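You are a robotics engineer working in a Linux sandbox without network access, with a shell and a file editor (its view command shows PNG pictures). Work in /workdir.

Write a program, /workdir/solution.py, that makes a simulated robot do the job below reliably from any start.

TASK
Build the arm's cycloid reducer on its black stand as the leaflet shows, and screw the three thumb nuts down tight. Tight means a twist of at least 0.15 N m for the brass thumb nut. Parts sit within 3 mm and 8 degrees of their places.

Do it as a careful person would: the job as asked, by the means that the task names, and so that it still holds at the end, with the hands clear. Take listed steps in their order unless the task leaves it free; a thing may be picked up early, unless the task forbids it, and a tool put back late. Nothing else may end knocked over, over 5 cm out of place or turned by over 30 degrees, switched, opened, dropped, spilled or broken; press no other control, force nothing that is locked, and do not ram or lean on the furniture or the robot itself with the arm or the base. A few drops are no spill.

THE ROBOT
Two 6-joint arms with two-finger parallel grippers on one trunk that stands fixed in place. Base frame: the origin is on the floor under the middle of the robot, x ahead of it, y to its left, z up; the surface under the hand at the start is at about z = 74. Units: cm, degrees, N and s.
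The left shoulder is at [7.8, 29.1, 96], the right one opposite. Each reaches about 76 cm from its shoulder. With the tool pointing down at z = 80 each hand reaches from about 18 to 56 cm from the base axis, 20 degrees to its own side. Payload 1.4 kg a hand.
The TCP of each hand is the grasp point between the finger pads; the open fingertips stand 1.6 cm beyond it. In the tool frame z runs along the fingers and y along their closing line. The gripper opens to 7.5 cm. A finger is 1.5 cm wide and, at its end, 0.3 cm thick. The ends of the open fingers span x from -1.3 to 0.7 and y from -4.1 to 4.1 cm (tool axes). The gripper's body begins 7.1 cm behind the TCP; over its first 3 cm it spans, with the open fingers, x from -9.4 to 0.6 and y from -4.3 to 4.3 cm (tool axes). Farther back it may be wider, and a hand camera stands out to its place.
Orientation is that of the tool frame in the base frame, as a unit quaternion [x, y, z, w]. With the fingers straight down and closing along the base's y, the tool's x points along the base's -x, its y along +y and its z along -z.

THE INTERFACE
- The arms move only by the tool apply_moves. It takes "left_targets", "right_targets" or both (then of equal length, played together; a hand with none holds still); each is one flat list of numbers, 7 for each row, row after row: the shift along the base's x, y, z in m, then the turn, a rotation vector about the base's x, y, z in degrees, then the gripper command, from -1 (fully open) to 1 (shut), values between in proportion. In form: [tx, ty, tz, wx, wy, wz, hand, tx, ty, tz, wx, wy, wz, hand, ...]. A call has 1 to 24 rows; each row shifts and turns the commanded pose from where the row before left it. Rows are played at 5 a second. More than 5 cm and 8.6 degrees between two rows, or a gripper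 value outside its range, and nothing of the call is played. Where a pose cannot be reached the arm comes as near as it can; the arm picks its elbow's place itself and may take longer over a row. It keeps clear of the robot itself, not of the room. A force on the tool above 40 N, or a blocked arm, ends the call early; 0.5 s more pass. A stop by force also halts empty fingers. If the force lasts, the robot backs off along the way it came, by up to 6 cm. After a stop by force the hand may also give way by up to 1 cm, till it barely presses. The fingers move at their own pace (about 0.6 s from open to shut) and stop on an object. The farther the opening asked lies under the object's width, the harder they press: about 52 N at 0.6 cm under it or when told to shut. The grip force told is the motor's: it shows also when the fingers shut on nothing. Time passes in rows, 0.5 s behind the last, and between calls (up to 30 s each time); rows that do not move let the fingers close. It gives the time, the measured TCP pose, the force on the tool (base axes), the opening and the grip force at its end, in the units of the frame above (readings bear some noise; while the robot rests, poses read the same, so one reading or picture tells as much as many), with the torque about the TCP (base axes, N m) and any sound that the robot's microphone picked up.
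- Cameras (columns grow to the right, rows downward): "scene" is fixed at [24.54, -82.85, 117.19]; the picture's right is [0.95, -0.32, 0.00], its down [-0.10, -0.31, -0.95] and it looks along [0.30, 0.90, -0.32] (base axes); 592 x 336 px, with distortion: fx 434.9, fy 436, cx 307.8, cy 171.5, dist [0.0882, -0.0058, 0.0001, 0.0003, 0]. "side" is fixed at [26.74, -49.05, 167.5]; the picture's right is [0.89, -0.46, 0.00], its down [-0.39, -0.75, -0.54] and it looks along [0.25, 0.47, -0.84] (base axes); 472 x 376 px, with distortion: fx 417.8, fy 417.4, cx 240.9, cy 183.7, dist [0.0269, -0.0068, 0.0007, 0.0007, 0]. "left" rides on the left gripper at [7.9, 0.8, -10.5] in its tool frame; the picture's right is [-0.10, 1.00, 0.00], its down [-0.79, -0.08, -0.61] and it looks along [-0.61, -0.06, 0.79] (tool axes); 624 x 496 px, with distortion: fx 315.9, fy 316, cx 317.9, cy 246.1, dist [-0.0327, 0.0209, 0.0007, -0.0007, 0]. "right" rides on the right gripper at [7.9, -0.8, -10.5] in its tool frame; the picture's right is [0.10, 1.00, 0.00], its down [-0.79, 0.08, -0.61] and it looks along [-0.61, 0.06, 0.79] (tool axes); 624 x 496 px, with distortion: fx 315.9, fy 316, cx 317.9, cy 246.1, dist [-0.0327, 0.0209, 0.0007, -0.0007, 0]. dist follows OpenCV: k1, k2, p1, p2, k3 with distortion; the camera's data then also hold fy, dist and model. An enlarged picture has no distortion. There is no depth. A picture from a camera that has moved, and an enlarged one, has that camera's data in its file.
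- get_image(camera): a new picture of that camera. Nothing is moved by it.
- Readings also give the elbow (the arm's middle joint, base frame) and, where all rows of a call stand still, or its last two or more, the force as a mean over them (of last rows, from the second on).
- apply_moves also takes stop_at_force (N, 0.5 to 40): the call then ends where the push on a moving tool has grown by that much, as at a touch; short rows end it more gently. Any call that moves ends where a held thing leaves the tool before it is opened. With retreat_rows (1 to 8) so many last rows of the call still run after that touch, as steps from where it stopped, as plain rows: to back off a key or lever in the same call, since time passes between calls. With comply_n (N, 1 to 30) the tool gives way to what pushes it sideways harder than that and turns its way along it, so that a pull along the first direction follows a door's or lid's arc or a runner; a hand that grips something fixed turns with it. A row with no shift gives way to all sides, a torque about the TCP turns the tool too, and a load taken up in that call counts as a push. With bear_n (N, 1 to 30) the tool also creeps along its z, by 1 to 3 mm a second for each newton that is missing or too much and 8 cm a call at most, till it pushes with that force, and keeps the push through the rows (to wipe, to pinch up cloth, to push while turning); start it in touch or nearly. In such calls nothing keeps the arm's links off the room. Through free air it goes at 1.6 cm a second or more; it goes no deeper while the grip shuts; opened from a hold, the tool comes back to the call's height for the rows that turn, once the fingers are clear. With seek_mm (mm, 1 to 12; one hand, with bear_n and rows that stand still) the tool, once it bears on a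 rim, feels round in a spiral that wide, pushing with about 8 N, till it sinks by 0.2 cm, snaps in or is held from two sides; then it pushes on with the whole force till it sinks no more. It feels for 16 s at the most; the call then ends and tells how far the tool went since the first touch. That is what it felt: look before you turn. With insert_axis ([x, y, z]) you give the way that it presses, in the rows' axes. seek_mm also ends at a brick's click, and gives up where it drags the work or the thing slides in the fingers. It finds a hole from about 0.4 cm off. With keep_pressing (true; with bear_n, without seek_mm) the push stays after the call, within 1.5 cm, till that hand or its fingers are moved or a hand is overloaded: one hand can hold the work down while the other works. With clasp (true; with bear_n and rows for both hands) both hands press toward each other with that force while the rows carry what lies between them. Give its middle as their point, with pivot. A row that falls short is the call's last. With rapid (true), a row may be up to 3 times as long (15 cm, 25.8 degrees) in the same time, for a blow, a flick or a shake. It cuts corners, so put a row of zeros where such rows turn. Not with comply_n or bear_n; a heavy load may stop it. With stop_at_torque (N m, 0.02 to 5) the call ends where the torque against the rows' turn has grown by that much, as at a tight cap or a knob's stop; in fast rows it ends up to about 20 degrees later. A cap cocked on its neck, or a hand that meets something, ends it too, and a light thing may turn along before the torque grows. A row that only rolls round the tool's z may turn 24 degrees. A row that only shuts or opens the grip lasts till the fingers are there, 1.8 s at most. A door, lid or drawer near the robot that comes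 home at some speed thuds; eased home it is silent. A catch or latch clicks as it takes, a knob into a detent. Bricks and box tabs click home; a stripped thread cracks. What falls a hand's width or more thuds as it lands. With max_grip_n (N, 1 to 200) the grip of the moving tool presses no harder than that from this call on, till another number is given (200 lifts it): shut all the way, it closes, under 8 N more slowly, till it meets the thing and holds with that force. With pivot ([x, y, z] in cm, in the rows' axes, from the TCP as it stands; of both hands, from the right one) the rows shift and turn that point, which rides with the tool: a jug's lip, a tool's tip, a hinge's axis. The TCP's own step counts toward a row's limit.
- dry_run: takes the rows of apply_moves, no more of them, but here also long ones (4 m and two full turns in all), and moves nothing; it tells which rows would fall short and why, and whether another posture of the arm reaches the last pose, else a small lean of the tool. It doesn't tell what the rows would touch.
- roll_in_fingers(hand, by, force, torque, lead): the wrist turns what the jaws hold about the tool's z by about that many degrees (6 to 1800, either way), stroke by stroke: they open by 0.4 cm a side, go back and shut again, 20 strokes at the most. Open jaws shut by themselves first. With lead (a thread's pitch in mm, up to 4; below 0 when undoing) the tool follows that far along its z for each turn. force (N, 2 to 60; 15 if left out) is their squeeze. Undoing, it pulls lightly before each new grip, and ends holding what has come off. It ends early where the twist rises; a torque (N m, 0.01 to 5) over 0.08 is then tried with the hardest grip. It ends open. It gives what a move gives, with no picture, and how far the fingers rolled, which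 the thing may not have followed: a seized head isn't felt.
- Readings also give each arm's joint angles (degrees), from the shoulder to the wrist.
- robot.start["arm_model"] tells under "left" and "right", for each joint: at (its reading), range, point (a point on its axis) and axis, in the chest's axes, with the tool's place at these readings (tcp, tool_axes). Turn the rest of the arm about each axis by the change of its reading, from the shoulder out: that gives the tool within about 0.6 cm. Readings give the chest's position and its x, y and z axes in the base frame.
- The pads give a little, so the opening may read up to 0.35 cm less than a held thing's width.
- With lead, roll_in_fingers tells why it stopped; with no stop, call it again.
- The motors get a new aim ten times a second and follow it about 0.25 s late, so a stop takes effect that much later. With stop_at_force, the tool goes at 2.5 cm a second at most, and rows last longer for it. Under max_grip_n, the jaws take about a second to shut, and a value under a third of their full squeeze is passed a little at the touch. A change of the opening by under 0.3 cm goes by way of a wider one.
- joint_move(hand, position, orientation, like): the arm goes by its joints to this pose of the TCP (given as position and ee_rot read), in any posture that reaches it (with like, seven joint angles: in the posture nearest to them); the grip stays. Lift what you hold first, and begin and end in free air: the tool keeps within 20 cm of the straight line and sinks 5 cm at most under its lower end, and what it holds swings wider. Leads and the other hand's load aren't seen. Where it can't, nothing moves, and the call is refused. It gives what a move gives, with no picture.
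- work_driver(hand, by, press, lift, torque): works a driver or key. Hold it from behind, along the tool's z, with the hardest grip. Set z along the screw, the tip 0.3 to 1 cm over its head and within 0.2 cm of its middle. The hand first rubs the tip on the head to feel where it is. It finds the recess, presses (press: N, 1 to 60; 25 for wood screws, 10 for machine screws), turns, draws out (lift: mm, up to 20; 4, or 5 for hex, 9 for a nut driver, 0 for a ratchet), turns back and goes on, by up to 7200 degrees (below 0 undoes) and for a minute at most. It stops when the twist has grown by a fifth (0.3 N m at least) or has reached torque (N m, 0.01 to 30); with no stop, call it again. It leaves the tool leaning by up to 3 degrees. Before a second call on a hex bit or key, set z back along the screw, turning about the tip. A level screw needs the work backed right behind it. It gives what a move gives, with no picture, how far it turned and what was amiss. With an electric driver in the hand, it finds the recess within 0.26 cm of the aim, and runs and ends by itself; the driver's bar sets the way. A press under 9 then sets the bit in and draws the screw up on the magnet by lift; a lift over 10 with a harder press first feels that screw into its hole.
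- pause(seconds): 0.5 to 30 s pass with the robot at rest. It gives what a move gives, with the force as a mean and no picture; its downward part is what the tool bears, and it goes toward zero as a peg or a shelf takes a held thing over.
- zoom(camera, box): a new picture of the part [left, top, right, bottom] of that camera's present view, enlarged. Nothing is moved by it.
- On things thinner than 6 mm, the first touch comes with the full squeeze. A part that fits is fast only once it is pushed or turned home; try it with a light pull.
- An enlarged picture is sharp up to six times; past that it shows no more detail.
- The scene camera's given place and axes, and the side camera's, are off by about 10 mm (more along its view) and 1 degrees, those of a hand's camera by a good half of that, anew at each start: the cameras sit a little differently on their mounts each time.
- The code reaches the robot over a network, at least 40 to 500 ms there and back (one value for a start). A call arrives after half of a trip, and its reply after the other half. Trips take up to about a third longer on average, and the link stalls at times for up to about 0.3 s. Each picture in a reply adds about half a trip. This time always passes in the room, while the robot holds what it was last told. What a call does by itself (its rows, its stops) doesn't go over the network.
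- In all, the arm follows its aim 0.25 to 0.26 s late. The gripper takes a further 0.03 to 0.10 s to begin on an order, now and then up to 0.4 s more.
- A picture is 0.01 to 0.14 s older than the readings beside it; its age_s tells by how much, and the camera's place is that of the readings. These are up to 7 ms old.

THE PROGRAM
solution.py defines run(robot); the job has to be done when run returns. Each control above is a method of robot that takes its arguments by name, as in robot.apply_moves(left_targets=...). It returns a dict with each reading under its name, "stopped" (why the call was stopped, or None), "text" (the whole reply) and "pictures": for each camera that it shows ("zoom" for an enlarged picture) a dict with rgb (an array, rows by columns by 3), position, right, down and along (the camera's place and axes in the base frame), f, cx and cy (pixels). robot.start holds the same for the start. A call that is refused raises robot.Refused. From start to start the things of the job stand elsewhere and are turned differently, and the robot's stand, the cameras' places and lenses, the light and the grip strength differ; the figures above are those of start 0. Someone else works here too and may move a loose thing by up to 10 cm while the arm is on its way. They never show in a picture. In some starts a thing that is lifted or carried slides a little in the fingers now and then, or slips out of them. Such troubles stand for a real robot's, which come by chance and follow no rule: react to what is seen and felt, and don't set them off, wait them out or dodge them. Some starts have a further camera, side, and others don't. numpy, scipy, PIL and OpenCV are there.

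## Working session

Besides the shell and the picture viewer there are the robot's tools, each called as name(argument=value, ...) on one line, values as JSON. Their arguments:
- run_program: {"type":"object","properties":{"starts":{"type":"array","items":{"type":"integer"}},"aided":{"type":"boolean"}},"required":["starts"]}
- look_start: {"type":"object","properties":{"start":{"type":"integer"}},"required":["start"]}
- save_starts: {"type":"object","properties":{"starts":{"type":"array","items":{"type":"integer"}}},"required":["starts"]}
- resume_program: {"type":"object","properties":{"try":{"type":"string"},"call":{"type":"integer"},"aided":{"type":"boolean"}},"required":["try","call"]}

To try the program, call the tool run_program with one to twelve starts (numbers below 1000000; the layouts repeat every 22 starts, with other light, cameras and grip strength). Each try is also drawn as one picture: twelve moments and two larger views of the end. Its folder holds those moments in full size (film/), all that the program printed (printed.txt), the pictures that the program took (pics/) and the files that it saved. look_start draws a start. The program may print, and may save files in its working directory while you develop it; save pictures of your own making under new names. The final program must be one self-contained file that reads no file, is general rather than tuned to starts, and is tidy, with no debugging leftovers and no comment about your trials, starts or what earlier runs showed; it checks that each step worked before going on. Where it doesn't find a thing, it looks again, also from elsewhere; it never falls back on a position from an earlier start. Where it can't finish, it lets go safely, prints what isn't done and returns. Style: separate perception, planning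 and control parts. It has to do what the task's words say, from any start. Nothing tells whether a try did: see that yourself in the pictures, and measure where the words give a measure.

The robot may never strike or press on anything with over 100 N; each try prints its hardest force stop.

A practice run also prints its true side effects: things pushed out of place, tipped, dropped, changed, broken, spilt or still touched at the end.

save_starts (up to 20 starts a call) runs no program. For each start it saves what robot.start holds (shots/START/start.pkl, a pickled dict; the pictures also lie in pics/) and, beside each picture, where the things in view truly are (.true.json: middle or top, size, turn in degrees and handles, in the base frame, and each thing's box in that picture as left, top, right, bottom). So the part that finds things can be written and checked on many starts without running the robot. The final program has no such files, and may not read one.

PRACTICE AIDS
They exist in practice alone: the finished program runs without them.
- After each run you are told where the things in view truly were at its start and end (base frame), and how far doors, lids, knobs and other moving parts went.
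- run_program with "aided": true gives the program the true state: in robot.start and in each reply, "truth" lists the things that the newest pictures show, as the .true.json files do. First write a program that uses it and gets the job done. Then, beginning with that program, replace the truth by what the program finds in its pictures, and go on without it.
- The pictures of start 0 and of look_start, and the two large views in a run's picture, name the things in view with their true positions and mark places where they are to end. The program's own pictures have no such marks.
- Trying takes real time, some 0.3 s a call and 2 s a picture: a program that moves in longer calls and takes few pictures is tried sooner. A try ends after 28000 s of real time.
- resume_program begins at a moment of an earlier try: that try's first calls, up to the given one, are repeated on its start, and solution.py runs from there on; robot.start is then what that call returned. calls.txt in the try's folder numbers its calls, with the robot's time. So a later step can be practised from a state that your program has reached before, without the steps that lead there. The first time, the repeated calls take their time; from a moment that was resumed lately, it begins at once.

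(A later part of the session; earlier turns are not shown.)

View /workdir/v/a.png

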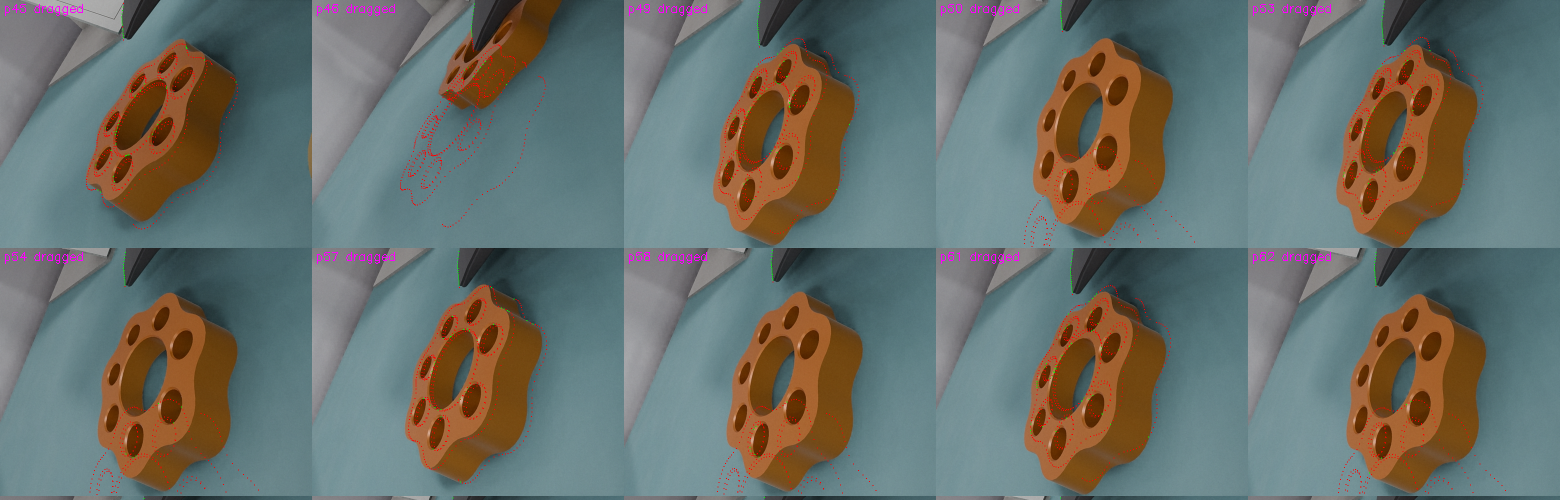

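```bash
cd /workdir && ls && wc -l src/*.py && cat src/00_head.py src/10_geom.py src/20_body.py src/25_things.py
```

```text
__pycache__
a.txt
b.txt
build.sh
c.txt
chk.py
devlib.py
devrun.py
e1.py
e2.py
e3.py
ed.py
fake.py
greys.pkl
hooks.py
l1.txt
l2.txt
lay.py
lib.py
mp.py
nv.sh
o1.txt
o2.txt
parts_data.py
pics
runs
rv.py
shots
sol_fetch.py
sol_hard.py
sol_whole.py
solution.py
src
src_017
src_020
stand_fits.pkl
start0
t1.py
t10.py
t11.py
t12.py
t13.py
t14.py
t15.py
t16.py
t17.py
t18.py
t19.py
t2.py
t20.py
t21.py
t22.py
t23.py
t24.py
t25.py
t26.py
t27.py
t28.py
t29.py
t3.py
t30.py
t31.py
t32.py
t33.py
t34.py
t35.py
t36.py
t37.py
t38.py
t39.py
t4.py
t40.py
t41.py
t42.py
t43.py
t44.py
t45.py
t46.py
t47.py
t48.py
t49.py
t5.py
t50.py
t51.py
t52.py
t53.py
t54.py
t55.py
t56.py
t57.py
t58.py
t59.py
t6.py
t60.py
t7.py
t8.py
t9.py
tones.pkl
tune.py
util.py
v
    21 src/00_head.py
   160 src/10_geom.py
    97 src/20_body.py
   175 src/25_things.py
   196 src/30_vision.py
    71 src/34_calibration.py
   370 src/36_detect.py
   461 src/40_plan.py
   221 src/50_arm.py
   251 src/55_scout.py
   355 src/60_job.py
  2378 total
"""Assembles the cycloid reducer on its stand and tightens the three thumb nuts.

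The file has five parts: geometry, models of the things, perception, planning and control;
the job itself comes last. Lengths are in cm, angles in radians, poses are 4 x 4 matrices.
"""
import copy
import itertools

import cv2
import numpy as np
from scipy.optimize import least_squares
from scipy.spatial import ConvexHull
from scipy.spatial.transform import Rotation

cv2.setNumThreads(1)


class Setback(Exception):
    """A step did not work; another attempt may."""


# ======================================================================================
# Geometry
# ======================================================================================

DEG = np.pi / 180
EX, EY, EZ = np.eye(3)
HANDS = ("left", "right")


def turn(vector):
    """Rotation matrix of a rotation vector."""
    return cv2.Rodrigues(np.asarray(vector, float))[0]


def turn_vector(matrix):
    return Rotation.from_matrix(matrix[:3, :3]).as_rotvec()


def pose(rotation=None, place=(0, 0, 0)):
    result = np.eye(4)
    if rotation is not None:
        result[:3, :3] = rotation
    result[:3, 3] = place
    return result


def upright(place, yaw=0.0):
    return pose(turn(EZ * yaw), place)


def inverse(frame):
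    return pose(frame[:3, :3].T, -frame[:3, :3].T @ frame[:3, 3])


def carry(frame, points):
    """Points given in a frame, expressed in that frame's parent."""
    return np.asarray(points, float) @ frame[:3, :3].T + frame[:3, 3]


def shifted(frame, shift):
    return pose(frame[:3, :3], frame[:3, 3] + shift)


def nudged(frame, step):
    """The frame after a shift (step[:3]) and a turn (step[3:]) in its own axes."""
    return frame @ pose(turn(step[3:]), step[:3])


def difference(frame, other):
    """The step that nudges the frame onto the other."""
    relative = inverse(frame) @ other
    return np.r_[relative[:3, 3], turn_vector(relative)]


def between(first, last, share):
    return nudged(first, difference(first, last) * share)


def length(vectors):
    return np.linalg.norm(vectors, axis=-1)


def unit(vectors):
    return vectors / np.maximum(length(vectors), 1e-9)[..., None]


def heading(vector):
    return np.arctan2(vector[1], vector[0])


def toward(angle):
    return np.stack([np.cos(angle), np.sin(angle), np.zeros_like(angle)], -1)


def wrap(angle, period=2 * np.pi):
    return (angle + period / 2) % period - period / 2


def lean(frame):
    """Angle between the frame's z axis and its parent's."""
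    return np.arccos(np.clip(frame[2, 2], -1, 1))


def hand_axes(yaw, tilt, roll=0.0):
    """Tool orientation with the fingers tilted from straight down toward the heading yaw."""
    return turn(EZ * yaw) @ turn(-EY * tilt) @ np.diag([-1.0, 1.0, -1.0]) @ turn(EZ * roll)


class Kinematics:
    """One arm. Its joints are: base turn, shoulder, elbow, wrist pitch, wrist yaw and roll."""

    AXES = np.array([EZ, EY, EY, EY, EZ, EX])
    LINKS = np.array([[2, 0, 0], [0, 0, 26.4], [24.5, 0, 6], [7.4, 0, 0], [0, 0, 0], [16.63, 0, -4.4]])
    TOOL = np.array([[0.0, 0, 1], [0, 1, 0], [-1, 0, 0]])

    def __init__(self, hand):
        self.side = 1 if hand == "left" else -1
        self.base = np.array([6.0, 30.0 * self.side, 96.0])
        self.limits = DEG * np.array([[-145, 145], [-88, 118], [-76, 85], [-88, 88], [-88, 88], [-118, 118]])
        along = unit(np.array([-0.609, -0.06 * self.side, 0.791]))
        right = unit(np.cross(along, EZ))
        self.mount = pose(np.c_[right, np.cross(along, right), along], [7.94, 0.78 * self.side, -10.46])

    def from_reading(self, angles):
        turn_, shoulder, _, elbow, pitch, yaw, roll = angles
        return DEG * np.array([-self.side * turn_, shoulder, elbow - 90, pitch,
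                               self.side * (yaw - 90), -self.side * roll])

    def chain(self, joints):
        """Each joint's place and axis, and the tool's pose."""
        rotation, place = np.eye(3), self.base
        places, axes = np.empty((6, 3)), np.empty((6, 3))
        for index in range(6):
            places[index], axes[index] = place, rotation @ self.AXES[index]
            rotation = rotation @ turn(self.AXES[index] * joints[index])
            place = place + rotation @ self.LINKS[index]
        return places, axes, pose(rotation @ self.TOOL, place)

    def forward(self, joints):
        return self.chain(joints)[2]

    def jacobian(self, joints, point):
        """How a point that rides with the tool, and the tool's orientation, move with each joint."""
        places, axes, _ = self.chain(joints)
        return np.r_[np.cross(axes, point - places).T, axes.T]

    def load(self, joints):
        """Roughly the torque in N m that the arm's weight puts on each joint."""
        places, axes, tool = self.chain(joints)
        centres = np.array([places[1:3].mean(0), places[2:4].mean(0), places[4], carry(tool, [-4.4, 0, -10])])
        weights = np.array([0.137, 0.098, 0.078, 0.078])[:, None] * (np.arange(6) < np.c_[[2, 3, 4, 6]])
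        levers = centres[:, None] - places
        return (weights * (levers[..., 0] * axes[:, 1] - levers[..., 1] * axes[:, 0])).sum(0)

    def solve(self, tool):
        """Joint angles for tool poses (one or an array of them); NaN where out of reach."""
        axes = tool[..., :3, :3] @ self.TOOL.T
        wrist = tool[..., :3, 3] - axes @ self.LINKS[5] - self.base
        base = np.arctan2(wrist[..., 1], wrist[..., 0])
        cos, sin = np.cos(base)[..., None], np.sin(base)[..., None]
        ahead = cos * axes[..., 0, :] + sin * axes[..., 1, :]
        across = cos * axes[..., 1, :] - sin * axes[..., 0, :]
        pitch = np.arctan2(-axes[..., 2, 0], ahead[..., 0])
        yaw = np.arcsin(np.clip(across[..., 0], -1, 1))
        roll = np.arctan2(-across[..., 2], across[..., 1])
        out = length(wrist[..., :2]) - self.LINKS[0, 0] - self.LINKS[3, 0] * np.cos(pitch)
        up = wrist[..., 2] + self.LINKS[3, 0] * np.sin(pitch)
        upper, lower, span = length(self.LINKS[1]), length(self.LINKS[2]), np.hypot(out, up)
        with np.errstate(invalid="ignore"):
            bend = np.arccos((span ** 2 - upper ** 2 - lower ** 2) / (2 * upper * lower))
        shoulder = np.arctan2(out, up) - np.arctan2(lower * np.sin(bend), upper + lower * np.cos(bend))
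        elbow = bend - np.arctan2(self.LINKS[2, 0], self.LINKS[2, 2])
        return np.stack([base, shoulder, elbow, pitch - shoulder - elbow, yaw, roll], -1)

    def room(self, joints):
        """The smallest angle that any joint has left to its limit; negative if there is none."""
        left = np.minimum(joints - self.limits[:, 0], self.limits[:, 1] - joints)
        return np.nan_to_num(left, nan=-1.0).min(-1)


# ======================================================================================
# Models of the things
# ======================================================================================

class Shape:
    """What a thing looks like (edges) and what room it takes (upright tubes, convex blocks)."""

    def __init__(self, step=0.1):
        self.step = step
        self.points, self.tangents, self.bright = np.zeros((3, 0, 3))
        self.walls = np.zeros((0, 4))
        self.tubes = np.zeros((0, 6))
        self.blocks = []

    def curve(self, points, tangents, bright=0.0):
        """Edge samples; bright points to the brighter side where that is known."""
        self.points = np.vstack([self.points, points])
        self.tangents = np.vstack([self.tangents, np.broadcast_to(tangents, points.shape)])
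        self.bright = np.vstack([self.bright, np.broadcast_to(bright, points.shape)])
        return self

    def ring(self, radius, height, at=(0, 0), outside=0, count=None):
        """A level circular edge; outside is 1 if it is brighter outside, -1 if inside."""
        count = count or max(12, int(2 * np.pi * radius / self.step))
        outward = toward((np.arange(count) + 0.5) * 2 * np.pi / count)
        return self.curve([at[0], at[1], height] + radius * outward, np.cross(EZ, outward), outside * outward)

    def line(self, start, end, bright=0.0, count=None):
        start, end = np.asarray(start, float), np.asarray(end, float)
        count = count or max(2, int(length(end - start) / self.step))
        shares = (np.arange(count)[:, None] + 0.5) / count
        return self.curve(start + shares * (end - start), unit(end - start), bright)

    def tube(self, inner, outer, low, high, at=(0, 0)):
        self.tubes = np.vstack([self.tubes, [at[0], at[1], inner, outer, low, high]])
        return self

    def wall(self, radius, low, high, at=(0, 0), count=None):
        """The two straight outlines of an upright cylinder."""
        count = count or max(2, int((high - low) / self.step))
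        heights = low + (np.arange(count) + 0.5) / count * (high - low)
        self.walls = np.vstack([self.walls] + [[at[0], at[1], z, side * radius] for z in heights for side in (1, -1)])
        return self

    def block(self, corners):
        self.blocks.append(np.unique(ConvexHull(corners).equations.round(6), axis=0))
        return self

    def add(self, other, frame=np.eye(4), edges=True):
        """Takes in another shape that stands upright at the given pose."""
        def moved(rows):
            return np.c_[rows[:, :2] @ frame[:2, :2].T + frame[:2, 3], rows[:, 2:]]

        if edges:
            self.curve(carry(frame, other.points), other.tangents @ frame[:3, :3].T, other.bright @ frame[:3, :3].T)
            self.walls = np.vstack([self.walls, moved(other.walls) + [0, 0, frame[2, 3], 0]])
        self.tubes = np.vstack([self.tubes, moved(other.tubes) + [0, 0, 0, 0, frame[2, 3], frame[2, 3]]])
        self.blocks += [planes @ inverse(frame) for planes in other.blocks]
        return self

    def edges(self, eye):
        """Points, tangents and bright sides of all edges for an eye given in the thing's frame."""
        if not len(self.walls):
            return self.points, self.tangents, self.bright
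        centres, radii = self.walls[:, :3], self.walls[:, 3]
        sight = eye[:2] - centres[:, :2]
        spread = np.sign(radii) * np.arccos(np.minimum(np.abs(radii) / length(sight), 1))
        outline = centres + np.abs(radii)[:, None] * toward(heading(sight.T) + spread)
        return (np.vstack([self.points, outline]), np.vstack([self.tangents, np.tile(EZ, (len(radii), 1))]),
                np.vstack([self.bright, np.zeros_like(outline)]))

    def hides(self, points, eye, margin):
        """Which of the points this thing, grown by the margin, hides from the eye."""
        rays = eye - points
        rays[np.abs(rays) < 1e-9] = 1e-9
        hidden = np.zeros(len(points), bool)
        if len(self.tubes):
            x, y, inner, outer, low, high = self.tubes.T[:, :, None]
            ends = np.stack([low - margin - points[:, 2], high + margin - points[:, 2]]) / rays[:, 2]
            enter, leave = np.maximum(ends.min(0), 0), np.minimum(ends.max(0), 1)
            dx, dy = points[:, 0] - x, points[:, 1] - y
            nearest = np.clip(-(dx * rays[:, 0] + dy * rays[:, 1]) / (rays[:, :2] ** 2).sum(1), enter, leave)
            radii = [np.hypot(dx + at * rays[:, 0], dy + at * rays[:, 1]) for at in (nearest, enter, leave)]
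            hidden = ((enter < leave) & (radii[0] < outer + margin)
                      & (np.maximum(radii[1], radii[2]) > inner - margin)).any(0)
        for planes in self.blocks:
            rate = rays @ planes[:, :3].T + 1e-12
            crossing = -(points @ planes[:, :3].T + planes[:, 3] - margin) / rate
            enter = np.where(rate < 0, crossing, 0).max(1).clip(0)
            hidden |= enter < np.where(rate > 0, crossing, 1).min(1)
        return hidden


def box_corners(low, high):
    return np.array(list(itertools.product(*zip(low, high))), float)


TABLE = 74.0
PLATE_HEIGHT = 6.2
TRAY_HEIGHT = 1.0
BEAM = np.array([[-8, -43.2, 80.3], [16.5, 43.2, 86.1]])  # the bar that carries the arms
TRUNK = np.array([[-20, -36, 86], [14, 36, 140]])
ECCENTRICITY = 0.2
PINS = 3.4 * toward(np.arange(8) * np.pi / 4)
STUDS = 6.2 * toward(np.arange(3) * 2 * np.pi / 3)
PIN_TOP, SHAFT_TOP, SPIGOT_TOP, STUD_TOP = 1.2, 0.98, 2.3, 4.0
THREAD_START, THREAD_END, PITCH = 3.3, 2.7, 0.1  # heights of a nut's underside, and its way per turn


def stand_shape():
    """Origin: the middle of the plate's top. The x axis points at the stud that faces an edge."""
    shape = Shape(0.15)
    for at in PINS:
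        shape.ring(0.3, 1.066, at, -1, 14).ring(0.183, 1.21, at, 0, 10).ring(0.3, 0, at, 1, 10)
        shape.wall(0.3, 0.1, 0.9, at, 3).tube(0, 0.3, 0, 1.066, at).tube(0, 0.183, 0, 1.21, at)
    for at in STUDS:
        shape.wall(0.3, 2.7, 3.7, at, 6).ring(0.2, 4.01, at, 0, 10).ring(0.3, 2.72, at, 0, 12)
        shape.tube(0, 0.3, 0, 3.89, at)
    shape.ring(0.255, 2.2, outside=-1, count=14).ring(0.155, SPIGOT_TOP, count=10)
    shape.tube(0, 0.255, 0, 2.2).tube(0, 0.155, 0, SPIGOT_TOP)
    for outward in toward(np.arange(4) * np.pi / 2):
        along = np.cross(EZ, outward)
        corner, middle = 6.6 * (outward + along), 7.786 * outward - 0.135 * EZ
        shape.ring(0.449, 0.016, corner, -1, 20).ring(0.197, 0.016, corner, 1, 12)
        shape.line(middle - 7 * along, middle + 7 * along, outward, 25)
    return shape.block(box_corners([-7.7, -7.7, -0.8], [7.7, 7.7, -0.1]))


def shaft_shape():
    """The motor's shaft; its flat faces -x."""
    arc = toward(np.linspace(-2.2, 2.2, 24))
    shape = Shape(0.03).curve(0.39 * arc + SHAFT_TOP * EZ, np.cross(EZ, arc), -arc)
    shape.line([-0.27, -0.28, SHAFT_TOP], [-0.27, 0.28, SHAFT_TOP], EX, 24)
    return shape.tube(0, 0.255, 0, 2.25)


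def sleeve(radius, bore, height, chamfer, countersink):
    shape = Shape(max(0.08, radius / 12))
    shape.tube(bore, radius, chamfer, height - max(chamfer, countersink))
    shape.tube(bore + countersink, radius - chamfer, 0, height).wall(radius, 0.15, height - 0.15, count=10)
    shape.ring(radius, height - chamfer).ring(radius - chamfer, height).ring(radius, chamfer)
    return shape.ring(bore + countersink, height).ring(bore, height - countersink)


def bearing_shape(radius, bore, height, seal):
    shape = sleeve(radius, bore, height, 0.082, 0.094)
    return shape.ring(seal[0], height + 0.006, outside=-1).ring(seal[1], height + 0.006, outside=1)


def cam_shapes():
    core = Shape(0.08).ring(0.85, 1).ring(0.85, 0).wall(0.85, 0.1, 0.9).tube(0, 0.85, 0, 0.9).tube(0.7, 0.85, 0, 1)
    hole, flat = (-ECCENTRICITY, 0), -ECCENTRICITY - 0.283
    marks = Shape(0.07).ring(0.48, 1, hole).ring(0.417, 0.937, hole)
    return core, marks.line([flat, -0.27, 0.96], [flat, 0.27, 0.96], count=14)


def disc_shape():
    angles = (np.arange(140) + 0.5) * 2 * np.pi / 140
    outward = unit(3.4 * toward(angles) + 8 * ECCENTRICITY * toward(8 * angles))
    outline = 3.4 * toward(angles) + ECCENTRICITY * toward(8 * angles) - 0.63 * outward
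    shape = Shape(0.14).curve(outline + EZ, np.cross(EZ, outward)).curve(outline, np.cross(EZ, outward))
    shape.ring(1.323, 0.95).ring(1.374, 1).tube(1.323, 2.56, 0, 0.93)
    for lobe in toward(np.arange(7) * 2 * np.pi / 7):
        shape.ring(0.437, 0.95, 2.004 * lobe).ring(0.489, 1, 2.004 * lobe).tube(0, 0.85, 0, 0.93, 2.11 * lobe)
    return shape


def flange_shapes():
    core = Shape(0.14).ring(2.4, 0.735).ring(2.4, 1.135).ring(1.252, 4.177).ring(1.129, 4.3)
    core.ring(0.394, 4.3, outside=1, count=40).wall(1.252, 2.6, 4.0)
    core.tube(0, 2.4, 0.735, 1.135).tube(0, 1.252, 1.1, 4.177).tube(0, 1.129, 1.1, 4.3)
    marks = Shape()
    for at in 2.0 * toward(np.arange(7) * 2 * np.pi / 7):
        marks.wall(0.2, 0.08, 0.65, at, 6).ring(0.2, 0.06, at).tube(0, 0.2, 0.06, 0.735, at)
    return core, marks


def cover_shapes():
    core = Shape(0.17).ring(2.6, 0.8).ring(2.6, 2.05).ring(1.37, 2.05).wall(2.6, 0.9, 2.0).tube(1.37, 2.6, 0.8, 2.05)
    marks, corners = Shape(0.2), []
    for stud, following in zip(STUDS, np.roll(STUDS, -1, 0)):
        arc, outward = toward(heading(stud) + np.linspace(-1, 1, 9) * np.pi / 3), 1.09 * unit(stud + following)
        for level in (0 * EZ, 0.8 * EZ):
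            marks.line(stud + outward + level, following + outward + level)
            marks.curve(stud + 1.09 * arc + level, np.cross(EZ, arc))
            corners.extend(stud + 1.09 * arc[::2] + level)
        marks.ring(0.47, 0.8, stud)
        for share in (0.2, 0.55, 0.8, 1):
            marks.tube(0, 4.15 - 3.1 * share, 0, 0.8, share * stud)
    return core, marks.block(corners)


def nut_shape():
    shape = Shape(0.1).ring(1.147, 1.4).ring(1.166, 0.35).wall(1.183, 0.47, 1.23).ring(0.79, 0)
    shape.ring(0.407, 1.4, count=30).ring(0.33, 1.285, count=30)
    return shape.tube(0.33, 1.166, 0.35, 1.285).tube(0.407, 1.147, 0.35, 1.4).tube(0.33, 0.79, 0, 0.35)


class Kind:
    """A sort of part. Its frame lies in the middle of its underside.

    shapes: the round core, and the marks that tell how it is turned. fold: the order of its symmetry,
    0 if it is round. grip: the width between the fingers and the height of their tips. face: the
    colour of its top, and the radii between which that colour lies.
    """

    def __init__(self, name, count, radius, height, shapes, fold, grip, face):
        self.name, self.count, self.radius, self.height, self.fold = name, count, radius, height, fold
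        self.width, self.grip_height = grip
        self.colour, *self.face = face
        core, marks = shapes if isinstance(shapes, tuple) else (shapes, None)
        self.core = core
        self.shape = Shape().add(core).add(marks or Shape())
        self.marks = marks and marks.add(core, edges=False)
        self.size = np.hypot(2 * radius, height)


CAM = Kind("eccentric cam", 1, 0.85, 1.0, cam_shapes(), 1, (1.7, 0.2), ("warm", 0.5, 0.85))
SMALL_BEARING = Kind("small red bearing", 1, 1.3, 1.0, bearing_shape(1.3, 0.867, 1.004, (1.027, 1.167)),
                     0, (2.6, 0.2), ("warm", 1.027, 1.167))
DISC = Kind("lobed disc", 1, 2.97, 1.0, disc_shape(), 7, (5.75, 0.2), ("warm", 1.33, 2.6))
ROLLER = Kind("bronze roller", 8, 0.6, 1.8, sleeve(0.6, 0.318, 1.805, 0.112, 0.07),
              0, (1.2, 0.85), ("warm", 0.33, 0.6))
FLANGE = Kind("output flange", 1, 2.4, 4.3, flange_shapes(), 7, (2.5, 2.2), ("white", 0.394, 1.2))
LARGE_BEARING = Kind("large black bearing", 1, 2.1, 1.1, bearing_shape(2.1, 1.271, 1.107, (1.576, 1.847)),
                     0, (4.2, 0.25), ("dark", 1.576, 1.847))
SPACER = Kind("white spacer", 3, 0.8, 1.9, sleeve(0.8, 0.327, 1.905, 0.054, 0.087),
              0, (1.6, 0.5), ("white", 0.33, 0.8))
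COVER = Kind("cover", 1, 7.3, 2.1, cover_shapes(), 3, (5.2, 1.0), ("blue", 1.37, 2.6))
NUT = Kind("brass thumb nut", 3, 1.2, 1.4, nut_shape(), 0, (2.4, 0.35), ("warm", 0.36, 1.16))
KINDS = (CAM, SMALL_BEARING, DISC, ROLLER, FLANGE, LARGE_BEARING, SPACER, COVER, NUT)
GEAR = (CAM, SMALL_BEARING, DISC)

FINGERTIP = np.array([[0.65, 0, 1.6], [-0.63, 0, 1.6]])
FINGER_SECTIONS = np.array([[1.6, -0.63, 0.3], [-1.15, -3.0, 0.78], [-5.0, -7.2, 2.36]])  # z, back x, thickness
LENS = 315.9, np.array([317.9, 246.1]), np.array([624, 496])


def finger_shape(gap):
    """Both fingers in the tool's frame."""
    shape = Shape()
    corners = np.array([[0.65, 0.011, 1.6], [-0.627, 0, 1.59], [-2.632, 0.029, -0.8], [-4.234, 0.176, -2.4],
                        [0.596, 0.18, 1.502], [0.547, 0.27, 1.6], [0.538, 0.759, -1.147], [0.524, 2.356, -5.0]])
    sections = [box_corners([back, 0, z], [0.68, thickness, z]) for z, back, thickness in FINGER_SECTIONS]
    for side in (1, -1):
        def placed(points):
            return (points + EY * gap / 2) * [1, side, 1]

        front, back, waist, root, tip, *outer = placed(corners)
        shape.line(front, back, -side * EY, 12).line(back, waist, -side * EY, 20).line(waist, root, -side * EY, 12)
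        shape.line(tip - 0.06 * EY, tip + 0.06 * EY, EZ, 6)
        shape.line(*outer[:2], side * EY, 24).line(*outer[1:], side * EY, 30)
        shape.block(placed(np.vstack(sections[:2]))).block(placed(np.vstack(sections[1:])))
    return shape.block(box_corners([-9.4, -5.5, -12], [0.6, 5.5, -5]))


def hand_points(gap, mount):
    """Points on the hand's skin in the tool's frame, and the berth that each of them needs."""
    points = []
    for z in (1.6, 1.2, 0.7, 0.1, -0.5, -1.15, -2.0, -3.0, -4.0, -5.0, -6.6):
        back, thickness = (np.interp(-z, -FINGER_SECTIONS[:, 0], FINGER_SECTIONS[:, k]) for k in (1, 2))
        across = np.linspace(back, 0.68, 3 if z > 1 else 5)
        section = [(x, thickness) for x in across] + [(back, 0), (0.68, 0)]
        points += [(x, side * (gap / 2 + y), z, 0.15 + 0.05 * (1.6 - z)) for x, y in section for side in (1, -1)]
    body = itertools.product((-9.4, -4.4, 0.6), np.linspace(-4.3, 4.3, 5), (-7, -8.8))
    wrist = [[-4.4, 0, z] + 3 * outward for z in (-12, -15.5, -19) for outward in toward(np.arange(6) * np.pi / 3)]
    camera = carry(mount, list(itertools.product((-1.2, 1.2), (-0.3, 1.2), (-2.7, -1.5, -0.3))))
    points += [(*point, 0.6) for point in (*body, *wrist, *camera)]
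    points += [(*point, 1.0) for point in np.linspace([7.5, mount[1, 3], -12.2], [-0.5, 0, -12.3], 9)]
    return np.array(points)[:, :3], np.array(points)[:, 3]
```

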